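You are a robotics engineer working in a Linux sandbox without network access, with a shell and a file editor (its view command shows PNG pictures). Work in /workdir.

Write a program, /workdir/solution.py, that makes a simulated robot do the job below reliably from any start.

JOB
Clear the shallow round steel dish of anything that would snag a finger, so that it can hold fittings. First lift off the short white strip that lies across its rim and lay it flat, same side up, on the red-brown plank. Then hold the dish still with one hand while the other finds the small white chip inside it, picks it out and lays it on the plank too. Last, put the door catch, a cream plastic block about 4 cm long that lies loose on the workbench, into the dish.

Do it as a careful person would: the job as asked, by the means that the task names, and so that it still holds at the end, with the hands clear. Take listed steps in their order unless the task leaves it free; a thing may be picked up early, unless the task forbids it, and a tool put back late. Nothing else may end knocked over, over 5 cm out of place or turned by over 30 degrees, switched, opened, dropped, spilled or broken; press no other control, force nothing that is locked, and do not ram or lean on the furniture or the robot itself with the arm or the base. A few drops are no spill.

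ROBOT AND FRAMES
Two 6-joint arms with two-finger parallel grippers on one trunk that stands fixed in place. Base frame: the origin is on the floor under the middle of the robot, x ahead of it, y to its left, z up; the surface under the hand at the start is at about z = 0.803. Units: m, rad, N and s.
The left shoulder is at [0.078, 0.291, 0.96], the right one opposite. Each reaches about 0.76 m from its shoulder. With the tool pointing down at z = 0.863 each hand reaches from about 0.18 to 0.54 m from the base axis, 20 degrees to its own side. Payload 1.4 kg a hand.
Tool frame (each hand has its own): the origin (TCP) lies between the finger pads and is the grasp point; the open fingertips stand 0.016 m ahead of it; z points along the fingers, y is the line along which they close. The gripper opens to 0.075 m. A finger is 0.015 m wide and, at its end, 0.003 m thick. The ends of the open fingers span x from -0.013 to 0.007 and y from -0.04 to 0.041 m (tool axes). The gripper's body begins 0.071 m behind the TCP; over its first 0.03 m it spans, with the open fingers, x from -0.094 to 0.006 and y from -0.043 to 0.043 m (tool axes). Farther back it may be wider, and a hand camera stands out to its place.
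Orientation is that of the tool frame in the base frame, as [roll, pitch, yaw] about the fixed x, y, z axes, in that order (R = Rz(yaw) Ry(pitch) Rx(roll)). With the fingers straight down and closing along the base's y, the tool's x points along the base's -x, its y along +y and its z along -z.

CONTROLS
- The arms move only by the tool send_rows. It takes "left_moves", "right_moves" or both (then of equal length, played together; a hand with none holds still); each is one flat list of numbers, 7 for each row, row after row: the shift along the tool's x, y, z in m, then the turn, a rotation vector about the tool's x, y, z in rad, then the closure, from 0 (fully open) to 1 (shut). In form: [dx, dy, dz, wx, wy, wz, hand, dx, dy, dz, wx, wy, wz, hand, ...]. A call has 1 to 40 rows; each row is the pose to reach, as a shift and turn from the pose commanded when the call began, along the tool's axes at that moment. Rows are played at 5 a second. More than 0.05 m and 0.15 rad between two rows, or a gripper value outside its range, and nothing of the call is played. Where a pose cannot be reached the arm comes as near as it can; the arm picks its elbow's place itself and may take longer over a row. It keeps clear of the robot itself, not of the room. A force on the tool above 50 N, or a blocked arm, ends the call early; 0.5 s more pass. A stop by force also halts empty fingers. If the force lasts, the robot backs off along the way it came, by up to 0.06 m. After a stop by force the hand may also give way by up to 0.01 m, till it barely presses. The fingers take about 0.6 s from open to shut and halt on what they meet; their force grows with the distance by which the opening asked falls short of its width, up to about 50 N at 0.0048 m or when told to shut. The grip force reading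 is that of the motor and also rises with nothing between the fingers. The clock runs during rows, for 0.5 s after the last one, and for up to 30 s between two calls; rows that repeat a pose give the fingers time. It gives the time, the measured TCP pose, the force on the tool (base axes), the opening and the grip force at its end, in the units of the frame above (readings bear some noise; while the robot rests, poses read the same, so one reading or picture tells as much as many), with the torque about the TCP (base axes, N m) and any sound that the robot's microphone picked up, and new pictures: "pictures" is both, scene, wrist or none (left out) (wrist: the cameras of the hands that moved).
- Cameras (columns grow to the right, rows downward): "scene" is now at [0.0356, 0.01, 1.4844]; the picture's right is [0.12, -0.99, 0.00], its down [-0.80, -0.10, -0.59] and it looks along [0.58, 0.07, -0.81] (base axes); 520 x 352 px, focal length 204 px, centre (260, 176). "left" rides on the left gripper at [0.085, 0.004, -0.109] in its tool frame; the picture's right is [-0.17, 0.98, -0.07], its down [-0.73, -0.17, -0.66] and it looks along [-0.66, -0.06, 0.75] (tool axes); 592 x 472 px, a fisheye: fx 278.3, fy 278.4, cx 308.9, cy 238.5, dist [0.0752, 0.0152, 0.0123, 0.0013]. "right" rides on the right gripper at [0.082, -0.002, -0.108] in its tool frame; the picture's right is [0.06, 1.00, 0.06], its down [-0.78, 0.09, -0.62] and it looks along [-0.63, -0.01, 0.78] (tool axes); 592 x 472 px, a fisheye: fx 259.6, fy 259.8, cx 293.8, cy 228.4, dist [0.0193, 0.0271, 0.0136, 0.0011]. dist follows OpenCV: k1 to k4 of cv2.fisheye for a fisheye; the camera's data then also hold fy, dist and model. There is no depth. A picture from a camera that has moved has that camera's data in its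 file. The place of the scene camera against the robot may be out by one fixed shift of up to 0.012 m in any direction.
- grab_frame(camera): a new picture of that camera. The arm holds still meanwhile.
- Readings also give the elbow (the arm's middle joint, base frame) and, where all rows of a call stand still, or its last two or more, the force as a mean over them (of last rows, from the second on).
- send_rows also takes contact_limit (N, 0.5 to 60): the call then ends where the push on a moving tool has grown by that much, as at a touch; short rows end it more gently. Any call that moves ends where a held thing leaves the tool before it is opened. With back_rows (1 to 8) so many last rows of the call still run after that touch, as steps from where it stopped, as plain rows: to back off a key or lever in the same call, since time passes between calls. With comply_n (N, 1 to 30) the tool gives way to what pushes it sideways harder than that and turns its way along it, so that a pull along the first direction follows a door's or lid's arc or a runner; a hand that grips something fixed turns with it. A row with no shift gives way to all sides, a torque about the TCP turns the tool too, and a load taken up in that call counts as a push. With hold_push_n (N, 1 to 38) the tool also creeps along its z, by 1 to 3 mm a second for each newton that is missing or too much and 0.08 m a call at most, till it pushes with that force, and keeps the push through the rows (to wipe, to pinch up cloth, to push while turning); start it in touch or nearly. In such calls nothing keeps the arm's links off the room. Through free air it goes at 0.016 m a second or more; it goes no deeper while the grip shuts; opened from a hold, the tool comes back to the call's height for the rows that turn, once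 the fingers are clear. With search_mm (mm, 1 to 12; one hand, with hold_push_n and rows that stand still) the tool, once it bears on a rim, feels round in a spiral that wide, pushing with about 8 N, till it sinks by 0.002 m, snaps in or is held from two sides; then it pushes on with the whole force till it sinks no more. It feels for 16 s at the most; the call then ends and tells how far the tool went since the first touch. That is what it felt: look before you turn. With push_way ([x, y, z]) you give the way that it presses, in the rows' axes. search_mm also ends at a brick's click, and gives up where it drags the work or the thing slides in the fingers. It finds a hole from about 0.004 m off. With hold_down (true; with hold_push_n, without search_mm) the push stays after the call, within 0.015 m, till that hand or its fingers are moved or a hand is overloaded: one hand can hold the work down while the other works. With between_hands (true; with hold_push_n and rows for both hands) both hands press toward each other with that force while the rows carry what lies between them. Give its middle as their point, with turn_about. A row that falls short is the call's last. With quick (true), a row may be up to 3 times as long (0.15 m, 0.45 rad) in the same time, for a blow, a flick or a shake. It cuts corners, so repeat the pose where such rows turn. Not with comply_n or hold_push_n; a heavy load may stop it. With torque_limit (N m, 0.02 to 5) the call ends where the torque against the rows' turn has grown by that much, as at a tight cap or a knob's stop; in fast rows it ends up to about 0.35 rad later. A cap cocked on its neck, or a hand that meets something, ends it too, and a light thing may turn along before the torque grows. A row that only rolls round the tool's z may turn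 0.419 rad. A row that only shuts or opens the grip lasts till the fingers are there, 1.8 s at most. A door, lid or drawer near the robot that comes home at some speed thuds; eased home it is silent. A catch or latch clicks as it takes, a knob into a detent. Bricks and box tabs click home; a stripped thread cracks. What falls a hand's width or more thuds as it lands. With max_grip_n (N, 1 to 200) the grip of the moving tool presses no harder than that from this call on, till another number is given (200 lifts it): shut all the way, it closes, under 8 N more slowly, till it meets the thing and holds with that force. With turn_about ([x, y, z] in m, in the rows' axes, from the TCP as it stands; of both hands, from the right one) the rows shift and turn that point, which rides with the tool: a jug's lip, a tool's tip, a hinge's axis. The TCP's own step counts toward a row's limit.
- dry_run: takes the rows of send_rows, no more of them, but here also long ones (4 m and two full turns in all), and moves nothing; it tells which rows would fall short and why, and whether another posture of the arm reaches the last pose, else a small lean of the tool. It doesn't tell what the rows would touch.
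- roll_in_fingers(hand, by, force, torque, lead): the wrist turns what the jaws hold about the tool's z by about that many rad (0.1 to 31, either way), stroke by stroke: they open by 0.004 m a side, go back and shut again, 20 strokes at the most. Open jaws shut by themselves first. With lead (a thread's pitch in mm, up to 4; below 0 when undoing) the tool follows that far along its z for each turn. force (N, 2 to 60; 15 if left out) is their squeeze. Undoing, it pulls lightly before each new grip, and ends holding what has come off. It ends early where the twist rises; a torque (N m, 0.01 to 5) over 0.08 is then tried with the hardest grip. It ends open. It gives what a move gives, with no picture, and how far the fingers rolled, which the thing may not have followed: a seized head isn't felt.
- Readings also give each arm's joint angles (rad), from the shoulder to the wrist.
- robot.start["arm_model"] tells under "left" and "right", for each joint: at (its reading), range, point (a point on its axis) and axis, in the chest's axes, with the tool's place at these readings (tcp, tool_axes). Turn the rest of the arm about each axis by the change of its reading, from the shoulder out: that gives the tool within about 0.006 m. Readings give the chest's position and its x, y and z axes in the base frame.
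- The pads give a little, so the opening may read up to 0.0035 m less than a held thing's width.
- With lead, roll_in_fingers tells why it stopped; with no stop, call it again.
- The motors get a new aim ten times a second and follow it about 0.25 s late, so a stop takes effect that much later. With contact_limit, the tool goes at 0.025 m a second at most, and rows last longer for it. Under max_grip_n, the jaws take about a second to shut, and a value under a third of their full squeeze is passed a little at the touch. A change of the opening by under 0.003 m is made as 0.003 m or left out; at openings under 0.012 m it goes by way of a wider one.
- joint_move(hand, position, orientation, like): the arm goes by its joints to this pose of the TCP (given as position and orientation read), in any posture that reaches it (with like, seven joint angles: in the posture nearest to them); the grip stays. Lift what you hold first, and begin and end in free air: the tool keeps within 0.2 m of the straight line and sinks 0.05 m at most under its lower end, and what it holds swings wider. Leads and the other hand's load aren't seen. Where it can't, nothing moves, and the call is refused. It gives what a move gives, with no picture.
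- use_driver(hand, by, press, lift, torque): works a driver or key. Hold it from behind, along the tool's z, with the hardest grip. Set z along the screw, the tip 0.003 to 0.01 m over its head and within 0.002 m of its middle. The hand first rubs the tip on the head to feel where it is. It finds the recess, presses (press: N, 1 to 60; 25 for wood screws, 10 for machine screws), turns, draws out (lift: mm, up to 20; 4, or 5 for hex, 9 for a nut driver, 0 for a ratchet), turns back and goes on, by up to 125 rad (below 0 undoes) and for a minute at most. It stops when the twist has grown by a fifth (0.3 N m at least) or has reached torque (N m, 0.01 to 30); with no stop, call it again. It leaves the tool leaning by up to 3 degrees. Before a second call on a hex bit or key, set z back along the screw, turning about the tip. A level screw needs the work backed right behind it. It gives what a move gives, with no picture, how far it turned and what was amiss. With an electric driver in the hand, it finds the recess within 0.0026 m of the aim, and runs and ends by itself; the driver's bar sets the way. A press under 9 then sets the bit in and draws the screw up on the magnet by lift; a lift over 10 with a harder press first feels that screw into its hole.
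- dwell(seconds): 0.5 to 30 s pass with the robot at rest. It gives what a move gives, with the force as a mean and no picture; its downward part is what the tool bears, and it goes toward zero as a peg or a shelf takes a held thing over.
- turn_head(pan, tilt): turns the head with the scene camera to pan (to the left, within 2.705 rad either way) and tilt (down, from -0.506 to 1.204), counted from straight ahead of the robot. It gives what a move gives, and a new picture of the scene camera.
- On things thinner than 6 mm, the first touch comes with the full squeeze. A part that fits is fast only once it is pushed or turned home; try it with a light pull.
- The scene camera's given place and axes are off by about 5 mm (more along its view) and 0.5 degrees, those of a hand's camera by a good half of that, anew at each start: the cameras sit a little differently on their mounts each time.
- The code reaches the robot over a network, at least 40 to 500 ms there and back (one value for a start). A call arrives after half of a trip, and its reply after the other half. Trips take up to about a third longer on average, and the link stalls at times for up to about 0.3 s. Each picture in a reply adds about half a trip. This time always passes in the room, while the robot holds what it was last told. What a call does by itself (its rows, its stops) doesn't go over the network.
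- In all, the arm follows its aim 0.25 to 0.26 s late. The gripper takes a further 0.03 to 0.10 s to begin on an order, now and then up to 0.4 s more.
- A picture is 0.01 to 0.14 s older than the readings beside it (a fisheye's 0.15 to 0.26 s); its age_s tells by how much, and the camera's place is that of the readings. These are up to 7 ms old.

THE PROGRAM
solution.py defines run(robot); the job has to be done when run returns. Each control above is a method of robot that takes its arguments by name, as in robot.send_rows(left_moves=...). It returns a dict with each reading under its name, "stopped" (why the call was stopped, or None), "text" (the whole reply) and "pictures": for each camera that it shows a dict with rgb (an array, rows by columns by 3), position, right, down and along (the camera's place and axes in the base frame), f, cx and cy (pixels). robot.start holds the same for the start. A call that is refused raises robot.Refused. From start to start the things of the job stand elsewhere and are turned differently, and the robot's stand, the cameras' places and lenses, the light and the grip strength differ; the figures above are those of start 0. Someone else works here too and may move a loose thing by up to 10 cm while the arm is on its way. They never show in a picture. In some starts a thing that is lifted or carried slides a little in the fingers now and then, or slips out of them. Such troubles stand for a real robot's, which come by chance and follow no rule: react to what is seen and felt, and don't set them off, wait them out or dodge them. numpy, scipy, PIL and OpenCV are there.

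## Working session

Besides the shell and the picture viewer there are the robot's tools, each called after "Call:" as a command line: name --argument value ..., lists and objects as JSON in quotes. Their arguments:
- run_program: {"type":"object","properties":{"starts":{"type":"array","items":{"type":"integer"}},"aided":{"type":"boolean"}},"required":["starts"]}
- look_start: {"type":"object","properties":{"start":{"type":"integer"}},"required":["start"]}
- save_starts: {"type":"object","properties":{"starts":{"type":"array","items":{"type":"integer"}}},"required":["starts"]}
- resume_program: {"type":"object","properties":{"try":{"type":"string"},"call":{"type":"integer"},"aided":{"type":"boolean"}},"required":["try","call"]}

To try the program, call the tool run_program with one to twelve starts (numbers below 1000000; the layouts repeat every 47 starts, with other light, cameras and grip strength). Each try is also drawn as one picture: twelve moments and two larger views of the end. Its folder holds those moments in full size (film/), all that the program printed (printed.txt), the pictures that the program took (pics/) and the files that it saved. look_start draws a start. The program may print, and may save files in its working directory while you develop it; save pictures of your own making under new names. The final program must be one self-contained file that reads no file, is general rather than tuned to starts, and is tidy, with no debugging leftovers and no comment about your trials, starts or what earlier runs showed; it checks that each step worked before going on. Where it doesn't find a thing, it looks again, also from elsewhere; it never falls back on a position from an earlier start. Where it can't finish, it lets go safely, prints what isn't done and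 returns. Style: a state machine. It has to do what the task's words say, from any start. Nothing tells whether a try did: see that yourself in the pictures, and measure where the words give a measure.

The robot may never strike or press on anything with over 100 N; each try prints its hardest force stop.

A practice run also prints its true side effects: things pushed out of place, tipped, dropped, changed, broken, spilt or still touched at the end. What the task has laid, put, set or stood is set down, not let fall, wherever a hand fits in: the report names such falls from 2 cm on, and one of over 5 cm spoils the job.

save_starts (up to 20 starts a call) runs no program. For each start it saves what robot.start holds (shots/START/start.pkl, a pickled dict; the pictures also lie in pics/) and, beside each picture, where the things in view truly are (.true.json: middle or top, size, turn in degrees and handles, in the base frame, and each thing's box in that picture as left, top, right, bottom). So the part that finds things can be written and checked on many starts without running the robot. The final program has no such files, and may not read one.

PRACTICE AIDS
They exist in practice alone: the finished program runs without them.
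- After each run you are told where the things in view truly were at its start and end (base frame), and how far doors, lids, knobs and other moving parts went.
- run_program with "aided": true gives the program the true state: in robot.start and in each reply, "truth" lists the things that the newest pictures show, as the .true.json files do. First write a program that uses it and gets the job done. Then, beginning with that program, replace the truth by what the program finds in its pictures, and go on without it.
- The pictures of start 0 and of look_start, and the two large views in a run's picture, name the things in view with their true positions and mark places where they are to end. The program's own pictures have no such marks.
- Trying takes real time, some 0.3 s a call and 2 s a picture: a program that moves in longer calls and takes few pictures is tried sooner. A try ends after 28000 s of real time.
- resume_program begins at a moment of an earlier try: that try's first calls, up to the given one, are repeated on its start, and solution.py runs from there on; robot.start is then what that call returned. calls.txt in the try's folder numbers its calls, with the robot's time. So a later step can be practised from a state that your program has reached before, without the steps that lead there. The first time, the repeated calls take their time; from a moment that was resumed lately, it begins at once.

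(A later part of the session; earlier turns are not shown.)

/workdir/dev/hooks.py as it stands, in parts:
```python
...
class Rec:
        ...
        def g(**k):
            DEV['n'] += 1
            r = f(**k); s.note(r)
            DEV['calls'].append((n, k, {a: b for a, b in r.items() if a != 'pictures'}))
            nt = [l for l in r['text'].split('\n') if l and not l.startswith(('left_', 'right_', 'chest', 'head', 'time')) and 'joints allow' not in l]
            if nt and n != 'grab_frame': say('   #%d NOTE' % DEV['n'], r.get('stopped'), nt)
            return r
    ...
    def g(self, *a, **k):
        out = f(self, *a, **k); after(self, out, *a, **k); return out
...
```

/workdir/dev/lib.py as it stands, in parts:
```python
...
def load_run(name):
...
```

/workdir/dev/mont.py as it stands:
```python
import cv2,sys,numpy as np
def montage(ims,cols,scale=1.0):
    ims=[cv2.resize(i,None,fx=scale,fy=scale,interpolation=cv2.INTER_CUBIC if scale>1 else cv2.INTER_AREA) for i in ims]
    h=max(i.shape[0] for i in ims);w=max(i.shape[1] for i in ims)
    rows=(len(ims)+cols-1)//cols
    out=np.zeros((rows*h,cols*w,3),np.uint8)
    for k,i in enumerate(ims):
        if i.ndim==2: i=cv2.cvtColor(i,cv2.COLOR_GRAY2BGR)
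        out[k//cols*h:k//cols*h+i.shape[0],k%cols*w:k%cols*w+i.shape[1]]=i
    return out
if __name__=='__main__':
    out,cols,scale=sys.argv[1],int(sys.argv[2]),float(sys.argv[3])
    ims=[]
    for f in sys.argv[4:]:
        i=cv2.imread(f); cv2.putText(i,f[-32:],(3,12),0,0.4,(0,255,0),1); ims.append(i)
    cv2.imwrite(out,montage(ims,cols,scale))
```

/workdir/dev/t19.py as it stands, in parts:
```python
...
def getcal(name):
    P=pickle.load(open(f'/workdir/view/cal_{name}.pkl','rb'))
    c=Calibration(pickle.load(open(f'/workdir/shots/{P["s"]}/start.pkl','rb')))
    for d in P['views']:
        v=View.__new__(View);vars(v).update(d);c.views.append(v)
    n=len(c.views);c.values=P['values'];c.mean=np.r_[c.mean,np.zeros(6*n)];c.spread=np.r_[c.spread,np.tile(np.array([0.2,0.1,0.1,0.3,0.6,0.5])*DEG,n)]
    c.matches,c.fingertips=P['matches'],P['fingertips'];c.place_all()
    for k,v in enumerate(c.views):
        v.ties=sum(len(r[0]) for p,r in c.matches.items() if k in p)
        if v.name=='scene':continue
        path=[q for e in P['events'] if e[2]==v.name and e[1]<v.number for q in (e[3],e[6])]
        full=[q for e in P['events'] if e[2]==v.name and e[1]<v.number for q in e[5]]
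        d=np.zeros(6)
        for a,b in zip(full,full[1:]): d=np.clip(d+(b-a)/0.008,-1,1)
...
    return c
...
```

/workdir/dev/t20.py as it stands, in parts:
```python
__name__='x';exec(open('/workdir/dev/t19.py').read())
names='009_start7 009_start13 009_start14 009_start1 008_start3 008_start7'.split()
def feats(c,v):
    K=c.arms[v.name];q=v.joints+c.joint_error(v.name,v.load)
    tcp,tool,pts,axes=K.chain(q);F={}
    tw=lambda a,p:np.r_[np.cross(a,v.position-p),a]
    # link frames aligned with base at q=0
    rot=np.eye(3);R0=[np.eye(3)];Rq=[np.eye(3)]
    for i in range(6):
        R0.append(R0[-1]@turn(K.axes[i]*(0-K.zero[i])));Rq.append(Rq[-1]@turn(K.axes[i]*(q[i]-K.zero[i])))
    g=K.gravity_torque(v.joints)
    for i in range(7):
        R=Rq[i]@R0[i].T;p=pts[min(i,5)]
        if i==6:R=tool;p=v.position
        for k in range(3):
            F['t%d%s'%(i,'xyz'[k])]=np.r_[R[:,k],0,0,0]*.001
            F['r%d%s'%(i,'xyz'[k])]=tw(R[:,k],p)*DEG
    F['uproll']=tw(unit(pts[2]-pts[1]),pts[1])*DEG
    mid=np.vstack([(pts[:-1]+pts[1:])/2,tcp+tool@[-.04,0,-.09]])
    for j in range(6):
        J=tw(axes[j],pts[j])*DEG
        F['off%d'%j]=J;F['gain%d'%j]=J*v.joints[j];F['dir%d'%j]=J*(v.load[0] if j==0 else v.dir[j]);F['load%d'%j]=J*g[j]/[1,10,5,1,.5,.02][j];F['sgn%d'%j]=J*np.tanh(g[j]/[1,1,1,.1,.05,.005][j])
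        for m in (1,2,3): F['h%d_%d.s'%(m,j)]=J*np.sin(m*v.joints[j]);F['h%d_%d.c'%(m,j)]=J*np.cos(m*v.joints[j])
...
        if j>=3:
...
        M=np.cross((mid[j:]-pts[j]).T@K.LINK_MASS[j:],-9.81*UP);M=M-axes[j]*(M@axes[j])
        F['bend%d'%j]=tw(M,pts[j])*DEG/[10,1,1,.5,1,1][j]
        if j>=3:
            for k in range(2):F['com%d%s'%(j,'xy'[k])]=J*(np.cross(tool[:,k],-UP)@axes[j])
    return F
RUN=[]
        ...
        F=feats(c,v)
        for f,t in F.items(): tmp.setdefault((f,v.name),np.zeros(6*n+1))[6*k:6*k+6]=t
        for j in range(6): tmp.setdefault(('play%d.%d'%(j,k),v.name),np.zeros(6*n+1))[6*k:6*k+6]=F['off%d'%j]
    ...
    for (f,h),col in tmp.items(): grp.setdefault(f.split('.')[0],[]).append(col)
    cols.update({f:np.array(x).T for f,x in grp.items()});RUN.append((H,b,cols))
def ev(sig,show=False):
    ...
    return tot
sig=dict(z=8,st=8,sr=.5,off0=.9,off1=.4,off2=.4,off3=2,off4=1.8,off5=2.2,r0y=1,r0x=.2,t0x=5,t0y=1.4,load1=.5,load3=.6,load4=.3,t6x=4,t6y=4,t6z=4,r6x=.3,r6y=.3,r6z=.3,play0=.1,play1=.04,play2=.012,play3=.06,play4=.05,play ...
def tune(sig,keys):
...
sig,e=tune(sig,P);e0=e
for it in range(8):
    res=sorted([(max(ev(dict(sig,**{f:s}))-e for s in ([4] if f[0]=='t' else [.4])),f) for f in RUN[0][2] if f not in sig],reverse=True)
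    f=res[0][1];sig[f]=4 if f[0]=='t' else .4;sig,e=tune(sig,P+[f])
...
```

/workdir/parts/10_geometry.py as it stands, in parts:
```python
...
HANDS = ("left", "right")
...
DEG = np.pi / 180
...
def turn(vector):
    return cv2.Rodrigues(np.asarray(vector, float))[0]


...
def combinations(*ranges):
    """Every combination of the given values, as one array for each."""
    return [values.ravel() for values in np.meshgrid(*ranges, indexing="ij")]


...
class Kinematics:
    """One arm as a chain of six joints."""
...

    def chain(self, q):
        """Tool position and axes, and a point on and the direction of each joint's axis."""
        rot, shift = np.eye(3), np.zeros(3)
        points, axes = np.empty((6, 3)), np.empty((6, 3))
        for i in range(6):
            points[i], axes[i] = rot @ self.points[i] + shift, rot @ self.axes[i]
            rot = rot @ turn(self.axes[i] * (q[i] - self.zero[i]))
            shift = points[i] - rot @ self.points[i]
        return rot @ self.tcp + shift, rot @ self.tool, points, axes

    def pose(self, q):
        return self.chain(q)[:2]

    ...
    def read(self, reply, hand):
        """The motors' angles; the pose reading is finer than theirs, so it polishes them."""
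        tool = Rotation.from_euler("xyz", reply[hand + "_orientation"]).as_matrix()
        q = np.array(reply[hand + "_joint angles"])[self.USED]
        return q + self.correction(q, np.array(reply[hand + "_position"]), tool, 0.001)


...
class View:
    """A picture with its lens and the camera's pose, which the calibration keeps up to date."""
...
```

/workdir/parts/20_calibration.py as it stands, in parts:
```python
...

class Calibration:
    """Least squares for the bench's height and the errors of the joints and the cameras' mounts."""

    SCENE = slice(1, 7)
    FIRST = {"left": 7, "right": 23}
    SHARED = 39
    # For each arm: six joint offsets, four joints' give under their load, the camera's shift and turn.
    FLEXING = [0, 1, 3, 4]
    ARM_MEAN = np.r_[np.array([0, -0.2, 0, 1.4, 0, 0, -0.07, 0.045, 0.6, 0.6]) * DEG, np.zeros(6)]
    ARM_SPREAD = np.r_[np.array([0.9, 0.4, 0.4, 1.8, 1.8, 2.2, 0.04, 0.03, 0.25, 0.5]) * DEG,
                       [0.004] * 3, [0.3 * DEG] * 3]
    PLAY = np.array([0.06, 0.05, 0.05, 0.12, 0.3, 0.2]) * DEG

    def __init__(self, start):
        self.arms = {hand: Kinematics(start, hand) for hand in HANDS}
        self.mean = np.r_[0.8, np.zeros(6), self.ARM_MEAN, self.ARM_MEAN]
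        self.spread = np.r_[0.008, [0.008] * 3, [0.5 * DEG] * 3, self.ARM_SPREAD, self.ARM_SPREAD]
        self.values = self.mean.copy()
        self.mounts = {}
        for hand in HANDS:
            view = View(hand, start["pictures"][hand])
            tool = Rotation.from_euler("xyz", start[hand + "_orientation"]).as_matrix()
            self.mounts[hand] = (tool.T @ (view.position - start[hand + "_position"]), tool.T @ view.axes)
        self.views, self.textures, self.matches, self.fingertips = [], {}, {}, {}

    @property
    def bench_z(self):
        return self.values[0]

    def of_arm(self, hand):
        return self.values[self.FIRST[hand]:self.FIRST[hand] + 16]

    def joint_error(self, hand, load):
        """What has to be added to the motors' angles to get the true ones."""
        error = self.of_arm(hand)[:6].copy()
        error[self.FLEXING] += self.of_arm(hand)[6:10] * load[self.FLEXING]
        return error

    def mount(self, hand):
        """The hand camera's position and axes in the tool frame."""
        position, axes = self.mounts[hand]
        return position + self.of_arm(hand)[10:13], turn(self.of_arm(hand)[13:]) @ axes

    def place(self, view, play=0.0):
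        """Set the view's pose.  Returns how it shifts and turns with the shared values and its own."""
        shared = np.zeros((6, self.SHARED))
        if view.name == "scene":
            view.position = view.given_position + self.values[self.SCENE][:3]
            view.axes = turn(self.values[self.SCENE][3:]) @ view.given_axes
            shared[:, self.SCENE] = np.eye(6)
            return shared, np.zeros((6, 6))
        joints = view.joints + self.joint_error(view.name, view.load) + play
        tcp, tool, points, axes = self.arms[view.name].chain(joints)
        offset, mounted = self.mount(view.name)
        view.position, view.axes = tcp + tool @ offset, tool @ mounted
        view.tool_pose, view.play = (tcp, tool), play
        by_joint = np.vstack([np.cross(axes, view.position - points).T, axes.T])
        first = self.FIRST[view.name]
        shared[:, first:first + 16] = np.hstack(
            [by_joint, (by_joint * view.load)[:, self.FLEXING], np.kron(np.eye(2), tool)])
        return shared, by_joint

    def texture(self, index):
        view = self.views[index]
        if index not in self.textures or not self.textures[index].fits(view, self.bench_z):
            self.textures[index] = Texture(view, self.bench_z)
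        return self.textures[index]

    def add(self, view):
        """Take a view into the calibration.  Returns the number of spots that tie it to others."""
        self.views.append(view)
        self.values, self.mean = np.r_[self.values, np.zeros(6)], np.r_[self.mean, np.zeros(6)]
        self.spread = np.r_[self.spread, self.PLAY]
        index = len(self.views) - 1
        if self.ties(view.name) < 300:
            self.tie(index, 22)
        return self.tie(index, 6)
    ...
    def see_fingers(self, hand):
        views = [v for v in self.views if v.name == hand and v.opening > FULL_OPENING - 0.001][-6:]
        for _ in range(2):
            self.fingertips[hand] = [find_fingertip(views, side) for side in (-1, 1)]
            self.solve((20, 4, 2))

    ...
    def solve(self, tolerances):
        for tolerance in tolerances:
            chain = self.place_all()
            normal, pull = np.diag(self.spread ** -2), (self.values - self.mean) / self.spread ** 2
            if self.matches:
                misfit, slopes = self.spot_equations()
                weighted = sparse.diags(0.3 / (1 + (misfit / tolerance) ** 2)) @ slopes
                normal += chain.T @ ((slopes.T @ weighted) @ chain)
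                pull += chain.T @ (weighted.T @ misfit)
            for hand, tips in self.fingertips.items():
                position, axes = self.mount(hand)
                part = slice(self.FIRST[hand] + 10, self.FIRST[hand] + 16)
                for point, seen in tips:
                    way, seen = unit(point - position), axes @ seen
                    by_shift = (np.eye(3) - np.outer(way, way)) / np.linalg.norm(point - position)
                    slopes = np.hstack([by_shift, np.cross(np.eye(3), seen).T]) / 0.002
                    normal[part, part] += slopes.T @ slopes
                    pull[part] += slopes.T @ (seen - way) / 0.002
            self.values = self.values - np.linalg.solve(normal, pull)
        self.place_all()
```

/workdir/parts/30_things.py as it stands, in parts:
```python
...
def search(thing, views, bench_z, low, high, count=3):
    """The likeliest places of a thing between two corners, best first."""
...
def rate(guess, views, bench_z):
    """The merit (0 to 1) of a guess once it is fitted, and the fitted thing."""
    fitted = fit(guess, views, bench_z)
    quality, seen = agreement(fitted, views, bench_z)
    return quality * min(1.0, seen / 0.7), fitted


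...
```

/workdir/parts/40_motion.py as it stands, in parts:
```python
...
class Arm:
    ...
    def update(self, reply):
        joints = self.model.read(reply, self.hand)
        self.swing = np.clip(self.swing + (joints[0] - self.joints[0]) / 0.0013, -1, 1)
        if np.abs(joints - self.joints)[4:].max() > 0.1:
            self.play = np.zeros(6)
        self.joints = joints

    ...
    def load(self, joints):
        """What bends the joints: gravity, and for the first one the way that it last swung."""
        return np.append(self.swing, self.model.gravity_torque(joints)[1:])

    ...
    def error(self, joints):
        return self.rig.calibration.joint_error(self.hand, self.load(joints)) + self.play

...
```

```bash
cd /workdir && python - <<'E'
s=open('dev/t19.py').read()
s=s.replace("v.dir=d;v.path=np.array(full)","v.dir=d;v.path=np.array(full);v.lag=full[-1]-v.joints")
open('dev/t19.py','w').write(s)
s=open('dev/t20.py').read()
s=s.replace("        M=np.cross(","        F['lag%d'%j]=J*v.lag[j]/.005\n        for w in (.3,1,2):F['tl%d_%d'%(w*10,j)]=J*np.tanh(v.lag[j]/.001/w)\n        if j>=3:\n            for kp in (5,10,20):F['tt%d_%d'%(kp,j)]=J*np.tanh((g[j]-kp*v.lag[j])/.08)\n        M=np.cross(")
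s=s.replace("dir0=.1,","r0y=1,r0x=.2,t0x=5,t0y=1.4,").replace("play0=.06,play1=.05,play2=.05,play3=.12,play4=.3,play5=.2","play0=.1,play1=.04,play2=.012,play3=.06,play4=.05,play5=.05").replace("range(14)","range(8)")
open('dev/t20.py','w').write(s)
E
timeout 570 python dev/t20.py
```

```text
169 [(99, 'dir0'), (98, 'lag0'), (79, 'tl20_0'), (78, 'tl10_0'), (77, 'tl3_0')] 0.14 [0.069, 0.056, 0.012, 0.06, 0.05, 0.05]
229 [(41, 'lag0'), (26, 'lag4'), (15, 'dir1'), (9, 'sgn4'), (9, 'tt5_4')] 0.07 [0.048, 0.056, 0.012, 0.06, 0.05, 0.05]
292 [(15, 'dir1'), (7, 'sgn4'), (4, 'lag1'), (3, 'h1_4'), (3, 'gain4')] 0.05 [0.048, 0.027, 0.012, 0.06, 0.05, 0.05]
306 [(13, 'h1_1'), (7, 'h2_1'), (7, 'sgn4'), (5, 'h1_4'), (4, 'gain4')] 0.28 [0.048, 0.027, 0.008, 0.06, 0.05, 0.05]
322 [(7, 'sgn4'), (4, 'h1_4'), (3, 'gain4'), (2, 'sgn3'), (1, 'bend0')] 0.14 [0.048, 0.027, 0.008, 0.06, 0.035, 0.05]
326 [(1, 'sgn3'), (1, 'bend0'), (1, 'r5x'), (0, 'sgn1'), (0, 'r1y')] 0.14 [0.048, 0.027, 0.008, 0.06, 0.035, 0.05]
344.8661199165508 {'z': 5.6, 'st': 8, 'sr': 0.245, 'off0': 0.441, 'off1': 0.56, 'off2': 0.28, 'off3': 2, 'off4': 1.8, 'off5': 2.2, 'r0y': 1, 'r0x': 0.2, 't0x': 7.0, 't0y': 1.4, 'load1': 0.5, 'load3': 0.42, 'load4': 0.3, 't6x': 2.8, 't6y': 2.8, 't6z': 2.8, 'r6x': 0.21, 'r6y': 0.21, 'r6z': 0.823, 'play0': 0.048, 'play1': 0.027, 'play2': 0.006, 'play3': 0.06, 'play4': 0.035, 'play5': 0.05, 'dir0': 0.137, 'lag0': 0.067, 'dir1': 0.047, 'h1_1': 0.28, 'sgn4': 0.137, 'sgn3': 0.137}
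off0[-0.57, 0.11] off1[-0.15, 0.4] off2[-0.18, 0.01] off3[-1.12, -2.86] off4[-2.25, 0.99] off5[-0.06, -4.03] r0y[-0.75, -1.05] r0x[0.37, -0.11] t0x[3.58, -2.69] t0y[-1.01, 1.31] load1[0.55, 0.45] load3[0.23, 0.31] load4[0.27, 0.57] dir0[-0.15, -0.1] lag0[-0.0, -0.04] dir1[-0.03, -0.03] h1_1[0.11, -0.1, -0.13, -0.22]
off0[0.86, 0.43] off1[0.07, 0.36] off2[-0.18, 0.47] off3[-2.0, 0.66] off4[2.12, 1.06] off5[1.0, 0.46] r0y[-0.37, -1.19] r0x[-0.14, -0.04] t0x[-8.46, 5.84] t0y[0.51, -0.56] load1[0.59, 0.5] load3[0.36, 0.41] load4[0.34, 0.12] dir0[-0.1, -0.1] lag0[-0.05, -0.08] dir1[-0.02, -0.04] h1_1[-0.25, -0.54, -0.07, 0.03]
off0[-0.06, 0.07] off1[0.56, 0.8] off2[-0.34, 0.31] off3[1.56, 1.55] off4[0.84, -0.3] off5[-0.04, -2.02] r0y[-0.59, -0.9] r0x[-0.15, -0.13] t0x[3.41, 7.38] t0y[-0.92, 0.77] load1[0.48, 0.55] load3[0.46, 0.36] load4[0.09, 0.27] dir0[-0.05, -0.13] lag0[-0.11, -0.02] dir1[-0.06, -0.05] h1_1[0.04, -0.1, -0.26, -0.29]
off0[-0.23, -0.36] off1[0.96, 0.43] off2[-0.1, 0.31] off3[2.34, 1.77] off4[0.33, -2.76] off5[-2.92, -2.09] r0y[-1.27, -1.47] r0x[0.01, -0.18] t0x[3.51, 4.86] t0y[0.72, -0.77] load1[0.47, 0.63] load3[0.3, 0.29] load4[0.4, 0.19] dir0[-0.13, -0.07] lag0[-0.03, -0.1] dir1[-0.05, -0.05] h1_1[-0.17, -0.27, -0.06, 0.1]
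off0[-0.06, 0.2] off1[-0.09, 0.43] off2[0.43, 0.19] off3[-1.55, 1.66] off4[0.4, 0.08] off5[-2.0, -0.44] r0y[-0.84, -1.22] r0x[-0.04, -0.01] t0x[-6.09, 7.49] t0y[-0.91, 0.65] load1[0.42, 0.54] load3[0.35, 0.44] load4[0.07, 0.25] dir0[-0.15, -0.08] lag0[0.0, -0.1] dir1[-0.02, -0.05] h1_1[0.11, -0.02, 0.02, 0.14]
off0[-0.6, 0.18] off1[0.12, 0.35] off2[-0.32, 0.2] off3[-1.14, -2.69] off4[-2.23, 1.02] off5[0.07, -4.13] r0y[-0.75, -0.88] r0x[0.26, -0.18] t0x[2.75, -2.04] t0y[-1.14, 1.36] load1[0.42, 0.69] load3[0.28, 0.21] load4[0.23, 0.29] dir0[-0.13, -0.1] lag0[-0.02, -0.04] dir1[-0.04, -0.05] h1_1[0.07, -0.04, -0.36, -0.7]
```

```bash
cd /workdir && python - <<'E'
s=open('dev/t20.py').read()
s=s.replace("    H=(S.T@","""    o=np.vstack([np.tile(c.views[p[0]].position,(len(r[0]),1)) for p,r in c.matches.items()]);ry=np.vstack([r[0]@c.views[p[0]].axes.T for p,r in c.matches.items()])
    XY=np.repeat(o[:,:2]+ry[:,:2]*(c.bench_z-o[:,2:])/ry[:,2:],2,0);X,Y=(XY-[.5,0]).T
    C=np.stack(combinations(np.arange(.2,.85,.08),np.arange(-.6,.6,.1)),-1)
    B=np.column_stack([X*DEG,Y*DEG,X*X/40,X*Y/60,Y*Y/90,np.exp(-.5*((XY[:,None]-C)**2).sum(-1)/.08**2)*.001]);NB=B.shape[1]
    S=sparse.hstack([S,S[:,-1].toarray()*B]).tocsr();chain=np.vstack([chain,np.zeros((NB,chain.shape[1]))])
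    H=(S.T@""").replace("np.zeros(6*n+1)","np.zeros(6*n+1+NB)").replace("    tmp={}","    tmp={};I=np.eye(len(H))[:,-NB:];cols.update(bx=I[:,:1],by=I[:,1:2],bxx=I[:,2:3],bxy=I[:,3:4],byy=I[:,4:5],srbf=I[:,5:])")
s=s.replace("RUN.append(","cols.update({'both'+f:cols[f].sum(1,keepdims=True) for f in ('r0y','t0x')});RUN.append(")
s=s.replace("r0y=1,r0x=.2,t0x=5,t0y=1.4,","dir0=.12,lag0=.06,dir1=.05,").replace("play0=.1,","play0=.05,").replace("[4] if f[0]=='t' else [.4]","[4] if f[:2] in('t0','t1','t2','t3','t4','t5') else [1] if f[:2] in ('bx','by','sr','bo','r0') else [.4]")
s=s.replace("if f not in sig]","if f not in sig and not f.startswith(('h2','h3','tl','tt','com','gain'))]")
open('dev/t21.py','w').write(s)
E
timeout 570 python dev/t21.py
```

```text
767 [(458, 'bx'), (315, 'r0y'), (314, 'bothr0y'), (82, 'r0x'), (57, 'r1x')] 1.10 [0.049, 0.038, 0.011, 0.082, 0.066, 0.067]
936 [(147, 'r0y'), (107, 'bothr0y'), (48, 'r0x'), (24, 'by'), (23, 't0y')] 2.15 [0.049, 0.038, 0.007, 0.058, 0.066, 0.047]
975 [(35, 't0y'), (26, 'r0x'), (17, 't1x'), (16, 't2z'), (16, 'sgn4')] 1.96 [0.049, 0.038, 0.007, 0.058, 0.046, 0.047]
1010 [(20, 'r0x'), (17, 'sgn4'), (10, 't0x'), (5, 'h1_4'), (3, 'h1_1')] 0.20 [0.049, 0.038, 0.007, 0.058, 0.046, 0.047]
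1039 [(10, 't0x'), (9, 'sgn4'), (4, 'h1_1'), (3, 'h1_4'), (1, 'lag4')] 30.12 [0.049, 0.038, 0.007, 0.058, 0.046, 0.047]
1056 [(9, 'sgn4'), (4, 'h1_1'), (3, 'h1_4'), (2, 'bothr0y'), (1, 'lag4')] 0.14 [0.049, 0.038, 0.007, 0.058, 0.046, 0.047]
1070 [(4, 'h1_1'), (2, 'bothr0y'), (1, 'sgn3'), (0, 'r4y'), (0, 'sgn1')] 0.28 [0.049, 0.026, 0.007, 0.058, 0.046, 0.047]
1074 [(2, 'bothr0y'), (1, 'sgn3'), (1, 'r1y'), (1, 'sgn1'), (0, 'r5x')] 2.15 [0.049, 0.026, 0.007, 0.058, 0.046, 0.047]
2605.796241075732 {'z': 30.733, 'st': 11.2, 'sr': 7.379, 'off0': 0.441, 'off1': 0.56, 'off2': 0.28, 'off3': 2, 'off4': 1.8, 'off5': 2.2, 'dir0': 0.12, 'lag0': 0.06, 'dir1': 0.05, 'load1': 0.7, 'load3': 0.42, 'load4': 0.3, 't6x': 2.8, 't6y': 2.8, 't6z': 2.8, 'r6x': 0.21, 'r6y': 0.21, 'r6z': 0.823, 'play0': 0.049, 'play1': 0.026, 'play2': 0.007, 'play3': 0.058, 'play4': 0.046, 'play5': 0.047, 'bx': 16.198, 'r0y': 22.678, 't0y': 1.372, 'r0x': 0.196, 't0x': 226.776, 'sgn4': 0.137, 'h1_1': 0.392, 'bothr0y': 2.151}
off0[-0.04, -0.39] off1[-0.04, 0.3] off2[-0.25, -0.03] off3[-1.08, -2.74] off4[-2.24, 0.99] off5[-0.02, -4.03] dir0[-0.14, -0.1] lag0[-0.01, -0.04] dir1[-0.03, -0.03] load1[0.6, 0.69] load3[0.25, 0.37] load4[0.25, 0.6] bx[-28.39] r0y[27.06, 26.86] t0y[-0.86, 1.01] r0x[0.31, -0.1] t0x[-271.65, -283.27] h1_1[0.06, -0.08, -0.35, -0.22] bothr0y[0.49]
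off0[0.68, 0.57] off1[0.19, 0.35] off2[-0.15, 0.47] off3[-2.06, 0.64] off4[2.14, 1.06] off5[1.25, 0.44] dir0[-0.11, -0.1] lag0[-0.05, -0.08] dir1[-0.02, -0.04] load1[0.75, 0.58] load3[0.36, 0.44] load4[0.36, 0.14] bx[-24.79] r0y[23.98, 23.16] t0y[0.4, -0.43] r0x[-0.17, -0.03] t0x[-257.8, -241.81] h1_1[-0.48, -0.66, -0.14, 0.02] bothr0y[0.42]
off0[0.02, 0.01] off1[0.61, 0.88] off2[-0.28, 0.29] off3[1.55, 1.56] off4[0.85, -0.3] off5[-0.06, -2.03] dir0[-0.06, -0.14] lag0[-0.11, -0.02] dir1[-0.06, -0.04] load1[0.51, 0.7] load3[0.49, 0.36] load4[0.09, 0.28] bx[-26.3] r0y[25.23, 24.92] t0y[-0.76, 0.69] r0x[-0.16, -0.11] t0x[-243.32, -240.24] h1_1[-0.03, -0.17, -0.46, -0.37] bothr0y[0.45]
off0[-0.25, -0.37] off1[1.08, 0.4] off2[-0.1, 0.31] off3[2.36, 1.76] off4[0.36, -2.77] off5[-2.94, -2.12] dir0[-0.13, -0.08] lag0[-0.02, -0.09] dir1[-0.05, -0.05] load1[0.58, 0.75] load3[0.34, 0.3] load4[0.36, 0.17] bx[-25.24] r0y[23.51, 23.34] t0y[0.65, -0.67] r0x[-0.01, -0.17] t0x[-233.44, -232.0] h1_1[-0.35, -0.38, -0.17, 0.07] bothr0y[0.42]
off0[0.36, -0.21] off1[-0.12, 0.36] off2[0.42, 0.21] off3[-1.49, 1.67] off4[0.4, 0.08] off5[-2.0, -0.42] dir0[-0.14, -0.08] lag0[-0.0, -0.1] dir1[-0.02, -0.05] load1[0.42, 0.67] load3[0.42, 0.44] load4[0.09, 0.24] bx[-26.11] r0y[24.84, 24.46] t0y[-0.72, 0.59] r0x[-0.04, -0.01] t0x[-258.74, -249.62] h1_1[0.12, -0.01, -0.08, 0.15] bothr0y[0.44]
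off0[-0.24, -0.18] off1[0.14, 0.42] off2[-0.34, 0.15] off3[-1.16, -2.66] off4[-2.2, 1.02] off5[0.07, -4.13] dir0[-0.13, -0.11] lag0[-0.03, -0.04] dir1[-0.04, -0.05] load1[0.47, 0.8] load3[0.27, 0.23] load4[0.23, 0.34] bx[-22.17] r0y[21.04, 20.9] t0y[-1.1, 1.2] r0x[0.23, -0.18] t0x[-211.38, -219.92] h1_1[0.04, -0.02, -0.51, -0.74] bothr0y[0.38]
```

```bash
cd /workdir
python - <<'E'
import re
p='parts/10_geometry.py';s=open(p).read()
s=s.replace('''    def chain(self, q):
        """Tool position''','''    def moved(self, shift, turning):
        """The same arm with its base shifted and turned."""
        arm, base, rot = copy.copy(self), self.points[0], turn(turning)
        arm.points, arm.tcp = [(point - base) @ rot.T + base + shift for point in (self.points, self.tcp)]
        arm.axes, arm.tool = self.axes @ rot.T, rot @ self.tool
        return arm

    def chain(self, q):
        """Tool position''')
open(p,'w').write(s)
p='parts/20_calibration.py';s=open(p).read()
a=s.index('class Calibration:');b=s.index('    def texture(self, index):')
s=s[:a]+'''class Calibration:
    """Least squares for the bench's height and the errors of the arms and of the cameras' mounts."""

    SCENE = slice(1, 7)
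    FIRST = {"left": 7, "right": 31}
    SHARED = 55
    # Six values each for an arm's joint offsets, its give under the loads, its base and its camera.
    ARM_MEAN = np.r_[np.array([0, -0.3, 0, 0.5, 0, 0, -0.145, -0.04, 0.065, 0.35, 0.5, 0.12]) * DEG,
                     0, 0, 0, 0, -0.9 * DEG, 0, np.zeros(6)]
    ARM_SPREAD = np.r_[np.array([0.5, 0.4, 0.35, 2, 2, 2.2, 0.02, 0.02, 0.02, 0.12, 0.3, 0.05]) * DEG,
                       0.005, 0.0015, 0.001, 0.25 * DEG, 0.5 * DEG, 0.1 * DEG, [0.003] * 3, [0.3 * DEG] * 3]
    LOADED_JOINTS = [0, 1, 1, 3, 4, 4]
    PLAY = np.array([0.06, 0.04, 0.015, 0.07, 0.06, 0.06]) * DEG

    def __init__(self, start):
        self.nominal = {hand: Kinematics(start, hand) for hand in HANDS}
        self.mean = np.r_[0.8, np.zeros(6), self.ARM_MEAN, self.ARM_MEAN]
        self.spread = np.r_[0.008, [0.008] * 3, [0.4 * DEG] * 3, self.ARM_SPREAD, self.ARM_SPREAD]
        self.values = self.mean.copy()
        self.mounts = {}
        for hand in HANDS:
            view = View(hand, start["pictures"][hand])
            tool = Rotation.from_euler("xyz", start[hand + "_orientation"]).as_matrix()
            self.mounts[hand] = (tool.T @ (view.position - start[hand + "_position"]), tool.T @ view.axes)
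        self.views, self.textures, self.matches, self.fingertips = [], {}, {}, {}

    @property
    def bench_z(self):
        return self.values[0]

    def of_arm(self, hand):
        return ArmErrors(*self.values[self.FIRST[hand]:self.FIRST[hand] + 24].reshape(4, 6))

    def joint_error(self, hand, loads):
        """What has to be added to the motors' angles to get the true ones."""
        errors = self.of_arm(hand)
        return errors.offsets + np.bincount(self.LOADED_JOINTS, errors.give * loads, 6)

    def model(self, hand):
        base = self.of_arm(hand).base
        return self.nominal[hand].moved(base[:3], base[3:])

    def mount(self, hand):
        """The hand camera's position and axes in the tool frame."""
        (position, axes), error = self.mounts[hand], self.of_arm(hand).camera
        return position + error[:3], turn(error[3:]) @ axes

    def place(self, view, play=0.0):
        """Set the view's pose.  Returns how it shifts and turns with the shared values and its own."""
        shared = np.zeros((6, self.SHARED))
        if view.name == "scene":
            view.position = view.given_position + self.values[self.SCENE][:3]
            view.axes = turn(self.values[self.SCENE][3:]) @ view.given_axes
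            shared[:, self.SCENE] = np.eye(6)
            return shared, np.zeros((6, 6))
        joints = view.joints + self.joint_error(view.name, view.loads) + play
        tcp, tool, points, axes = self.model(view.name).chain(joints)
        offset, mounted = self.mount(view.name)
        view.position, view.axes = tcp + tool @ offset, tool @ mounted
        view.tool_pose, view.play = (tcp, tool), play
        by_joint = np.vstack([np.cross(axes, view.position - points).T, axes.T])
        by_base = np.eye(6)
        by_base[:3, 3:] = np.cross(np.eye(3), view.position - points[0]).T
        first = self.FIRST[view.name]
        shared[:, first:first + 24] = np.hstack(
            [by_joint, by_joint[:, self.LOADED_JOINTS] * view.loads, by_base, np.kron(np.eye(2), tool)])
        return shared, by_joint

'''+s[b:]
s=s.replace('class Calibration:','ArmErrors = namedtuple("ArmErrors", "offsets give base camera")\n\n\nclass Calibration:')
s=s.replace("slice(self.FIRST[hand] + 10, self.FIRST[hand] + 16)","slice(self.FIRST[hand] + 18, self.FIRST[hand] + 24)")
open(p,'w').write(s)
E
cat > dev/t22.py <<'E'
exec(open('/workdir/dev/lib.py').read())
# recalibrate a run offline with the current model; print values and errors of found things
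def redo(name):
    D=load_run(name);s=int(name.split('start')[1])
    c=Calibration(pickle.load(open(f'/workdir/shots/{s}/start.pkl','rb')))
    n={'left':0,'right':0};out=[]
    for k,v in D['V'].items():
        if v.name=='scene' and c.views or (name=='009_start7' and k>130): continue
        if v.name in n and not hasattr(v,'loads'):
            full=[q for e in D['events'] if e[0]=='send' and e[2]==v.name and e[1]<v.number for q in e[5]];d=np.zeros(6)
            for a,b in zip(full,full[1:]): d=np.clip(d+(b-a)/0.008,-1,1)
            g=v.load;v.loads=np.array([g[0],d[1],g[1],g[3],g[4],np.tanh(g[4]/.05)])
        c.place(v);p0=v.tool_pose[0] if v.name in n else 0;c.add(v)
        if v.name in n:
            n[v.name]+=1
            if n[v.name]==6:c.see_fingers(v.name)
            if n[v.name]>6: out.append(v.tool_pose[0]-p0)
        for m,t in D['F']:
            if m==k:
                T=v.truth[t.name.split()[-1]];vs=c.views[-2:]
                g=search(t,vs,c.bench_z,t.xy-.025,t.xy+.025,1)[0];m,f=rate(g,vs,c.bench_z)
                print('   ',k,v.name[0],t.name,'%.2f'%m,(f.xy-T['centre'][:2])*1000,'z %.1f'%((c.bench_z-v.truth['dish']['foot_top_z'][0])*1000))
    print(name,'innovation rms',np.sqrt(np.mean(np.square(out),0))*1000,'scene',c.values[1:4]*1000,c.values[4:7]/DEG)
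    for h in HANDS:
        e=c.of_arm(h);print('  ',e.offsets/DEG,e.give/DEG,e.base[:3]*1000,e.base[3:]/DEG,e.camera[:3]*1000,e.camera[3:]/DEG)
for name in sys.argv[1:]: redo(name)
E
(timeout 500 python dev/t22.py 009_start7 009_start1 > view/a.txt & timeout 500 python dev/t22.py 009_start13 009_start14 008_start3 > view/b.txt; wait); cat view/a.txt view/b.txt
```

```text
    38 r plank 0.85 [  2.74 -11.39] z -0.5
    42 r dish 0.83 [ 9.43 -6.48] z -0.4
    42 r dish 0.83 [ 9.43 -6.5 ] z -0.4
    42 r strip 1.00 [ 9.77 -5.62] z -0.4
    81 r plank 1.00 [ 7.59 -4.4 ] z -0.2
    83 r strip 1.00 [ 8.94 -4.17] z -0.1
    89 l dish 0.99 [ 8.59 -4.12] z 0.2
    103 r dish 0.82 [ 8.87 -6.49] z 0.3
    103 r chip 1.00 [ 9.45 -4.95] z 0.3
    122 r dish 0.95 [ 8.36 -5.13] z 0.4
009_start7 innovation rms [0.42 0.64 0.43] scene [ -1.18 -10.22   6.57] [-0.47  0.09 -0.19]
   [-0.52 -0.19 -0.19 -1.34 -2.19  0.22] [-0.14 -0.04  0.08  0.35  0.67  0.16] [ 3.66 -0.89  0.39] [ 0.29 -0.81  0.02] [1.57 2.91 0.91] [ 0.02 -0.11 -0.18]
   [-0.02  0.05 -0.13 -2.81  1.05 -4.47] [-0.13 -0.03  0.06  0.45  0.67  0.08] [-3.2   1.25 -0.42] [-0.06 -0.97 -0.  ] [-2.3  -0.18  1.79] [ 0.34 -0.18 -0.12]
    38 r plank 0.98 [-6.76  4.02] z 0.4
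    42 r dish 0.88 [-5.96  3.31] z 0.3
    42 r dish 0.87 [-5.96  3.32] z 0.3
    42 r strip 0.92 [-5.71  3.82] z 0.3
    61 r plank 1.00 [-7.12  3.25] z 1.0
    61 r strip 1.00 [-5.97  3.45] z 1.0
    67 l dish 1.00 [-6.81  4.2 ] z 1.0
    81 r dish 1.00 [-6.68  3.78] z 2.3
    81 r chip 1.00 [-6.16  4.13] z 2.3
    110 r plank 0.95 [-6.35  1.82] z 1.5
    110 r chip 1.00 [-5.74  2.45] z 1.5
    119 l dish 1.00 [-7.08  3.41] z 1.5
    127 l door catch 1.00 [-8.46  4.62] z 1.5
    147 l dish 1.00 [-7.66  4.12] z 1.6
    147 l door catch 0.66 [2.47 2.95] z 1.6
009_start1 innovation rms [0.45 0.49 0.35] scene [-13.28   0.88   6.71] [0.19 0.07 0.04]
   [-0.16  0.61  0.05  2.19  0.34 -3.27] [-0.14 -0.05  0.05  0.37  0.71  0.13] [2.03 1.29 0.44] [ 0.02 -1.3   0.01] [-3.1   1.7   7.97] [-0.15 -0.15 -0.5 ]
   [-0.32  0.48  0.41  1.68 -2.74 -2.35] [-0.14 -0.05  0.06  0.39  0.41  0.1 ] [ 3.15 -1.32 -0.56] [-0.16 -1.54 -0.01] [ 4.49  0.24 -0.39] [ 0.19 -0.31  0.04]
    40 r plank 0.86 [ 0.49 -3.58] z -2.5
    44 r dish 0.80 [ 2.34 -3.33] z -2.3
    46 r dish 0.76 [ 2.47 -3.55] z -2.3
    50 r strip 1.00 [ 2.47 -1.89] z -2.2
    77 r plank 1.00 [-1.92  1.53] z -1.8
    77 r strip 1.00 [ 0.89 -1.05] z -1.8
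    83 l dish 0.99 [ 1.58 -1.57] z -1.4
    97 r dish 1.00 [ 0.63 -1.67] z 0.2
    99 r chip 0.93 [ 2.72 -0.92] z 0.2
    131 r plank 0.91 [-0.59 -3.34] z 0.4
    133 r chip 1.00 [ 1.62 -1.58] z 0.4
    142 l dish 1.00 [ 0.6  -0.87] z -0.6
    150 l door catch 1.00 [2.78 0.19] z -0.5
    173 l dish 0.97 [ 0.94 -0.01] z -0.1
    201 l door catch 0.86 [ 1.73 -1.76] z -0.5
009_start13 innovation rms [0.49 0.8  0.31] scene [3.5  1.86 9.21] [-0.2  -0.28 -0.11]
   [ 0.93 -0.5  -0.18 -2.19  2.1   2.02] [-0.14 -0.03  0.07  0.4   0.66  0.11] [-7.68  1.21  0.16] [-0.09 -0.34 -0.04] [0.3  4.16 0.07] [-0.04 -0.11 -0.6 ]
   [0.4  0.4  0.55 0.57 1.09 0.99] [-0.14 -0.05  0.06  0.39  0.49  0.12] [ 6.31 -1.27 -0.43] [ 0.01 -1.27  0.02] [ 0.98 -2.91 -2.85] [-0.16 -0.14 -0.07]
    38 r plank 1.00 [-4.32 -0.32] z -2.0
    42 r dish 0.81 [-4.48  1.63] z -2.2
    42 r dish 0.81 [-4.51  1.66] z -2.2
    42 r strip 0.91 [-3.95  1.6 ] z -2.2
    67 r plank 1.00 [-4.09 -1.91] z -2.4
    67 r strip 1.00 [-3.7  -0.65] z -2.4
    73 l dish 1.00 [-5.03  1.07] z -1.9
    87 r dish 1.00 [-4.39  1.27] z -0.6
    87 r chip 1.00 [-3.18  0.85] z -0.6
    93 r dish 1.00 [-4.39  1.11] z -0.7
    95 r chip 1.00 [-3.17  0.66] z -0.6
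    129 r plank 1.00 [-4.55 -1.2 ] z -0.4
    133 r chip 1.00 [-4.03 -0.29] z -0.2
    142 l dish 1.00 [-4.81  1.21] z -1.0
    148 l door catch 1.00 [-5.43  1.42] z -1.1
    167 l dish 1.00 [-5.14  0.7 ] z -1.7
    167 l door catch 0.92 [-3.15  2.05] z -1.7
009_start14 innovation rms [0.37 0.57 0.7 ] scene [-16.14   3.77  13.69] [ 0.2   0.05 -0.09]
   [ 0.01  0.26 -0.24  1.52  0.84 -0.34] [-0.14 -0.06  0.07  0.44  0.55  0.16] [ 1.51 -0.63  0.37] [-0.08 -0.56 -0.  ] [ 4.32 -1.43 -1.56] [0.12 0.13 0.06]
   [ 0.01  0.42  0.34  1.53 -0.31 -2.31] [-0.15 -0.05  0.06  0.41  0.49  0.11] [ 4.8   0.5  -0.59] [-0.12 -0.96 -0.  ] [ 1.62 -0.3  -3.27] [-0.3  -0.32 -0.16]
    38 r plank 0.92 [-2.78 -1.72] z -2.2
    42 r dish 0.87 [-1.17 -0.57] z -2.3
    42 r dish 0.87 [-1.13 -0.59] z -2.3
    42 r strip 1.00 [-1.04 -0.16] z -2.3
    58 r strip 1.00 [-1.93  0.21] z -0.9
    63 l dish 0.99 [-2.32  0.21] z -1.0
    76 r dish 1.00 [-1.45 -0.15] z -0.2
    92 r chip 0.92 [-1.11  0.79] z -0.0
    113 r chip 1.00 [-2.83  0.01] z -0.1
    120 l dish 1.00 [-2.18  0.09] z -1.1
    124 l door catch 1.00 [-1.66  0.76] z -1.1
    143 l door catch 1.00 [-2.25  1.23] z -0.6
008_start3 innovation rms [0.33 0.44 0.16] scene [-2.54  8.03  6.25] [ 0.17  0.09 -0.35]
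   [ 0.11 -0.25  0.62 -1.74  0.4  -1.9 ] [-0.14 -0.03  0.07  0.46  0.5   0.15] [-5.67 -0.61  0.83] [-0.03 -0.88 -0.  ] [-0.13  2.62  2.61] [ 0.16 -0.32 -0.12]
   [ 0.08  0.53  0.28  1.62  0.09 -0.59] [-0.14 -0.05  0.06  0.48  0.46  0.13] [ 6.66  0.33 -0.93] [ 0.04 -1.23  0.  ] [-1.22  1.41  0.75] [-0.28 -0.08 -0.2 ]
```

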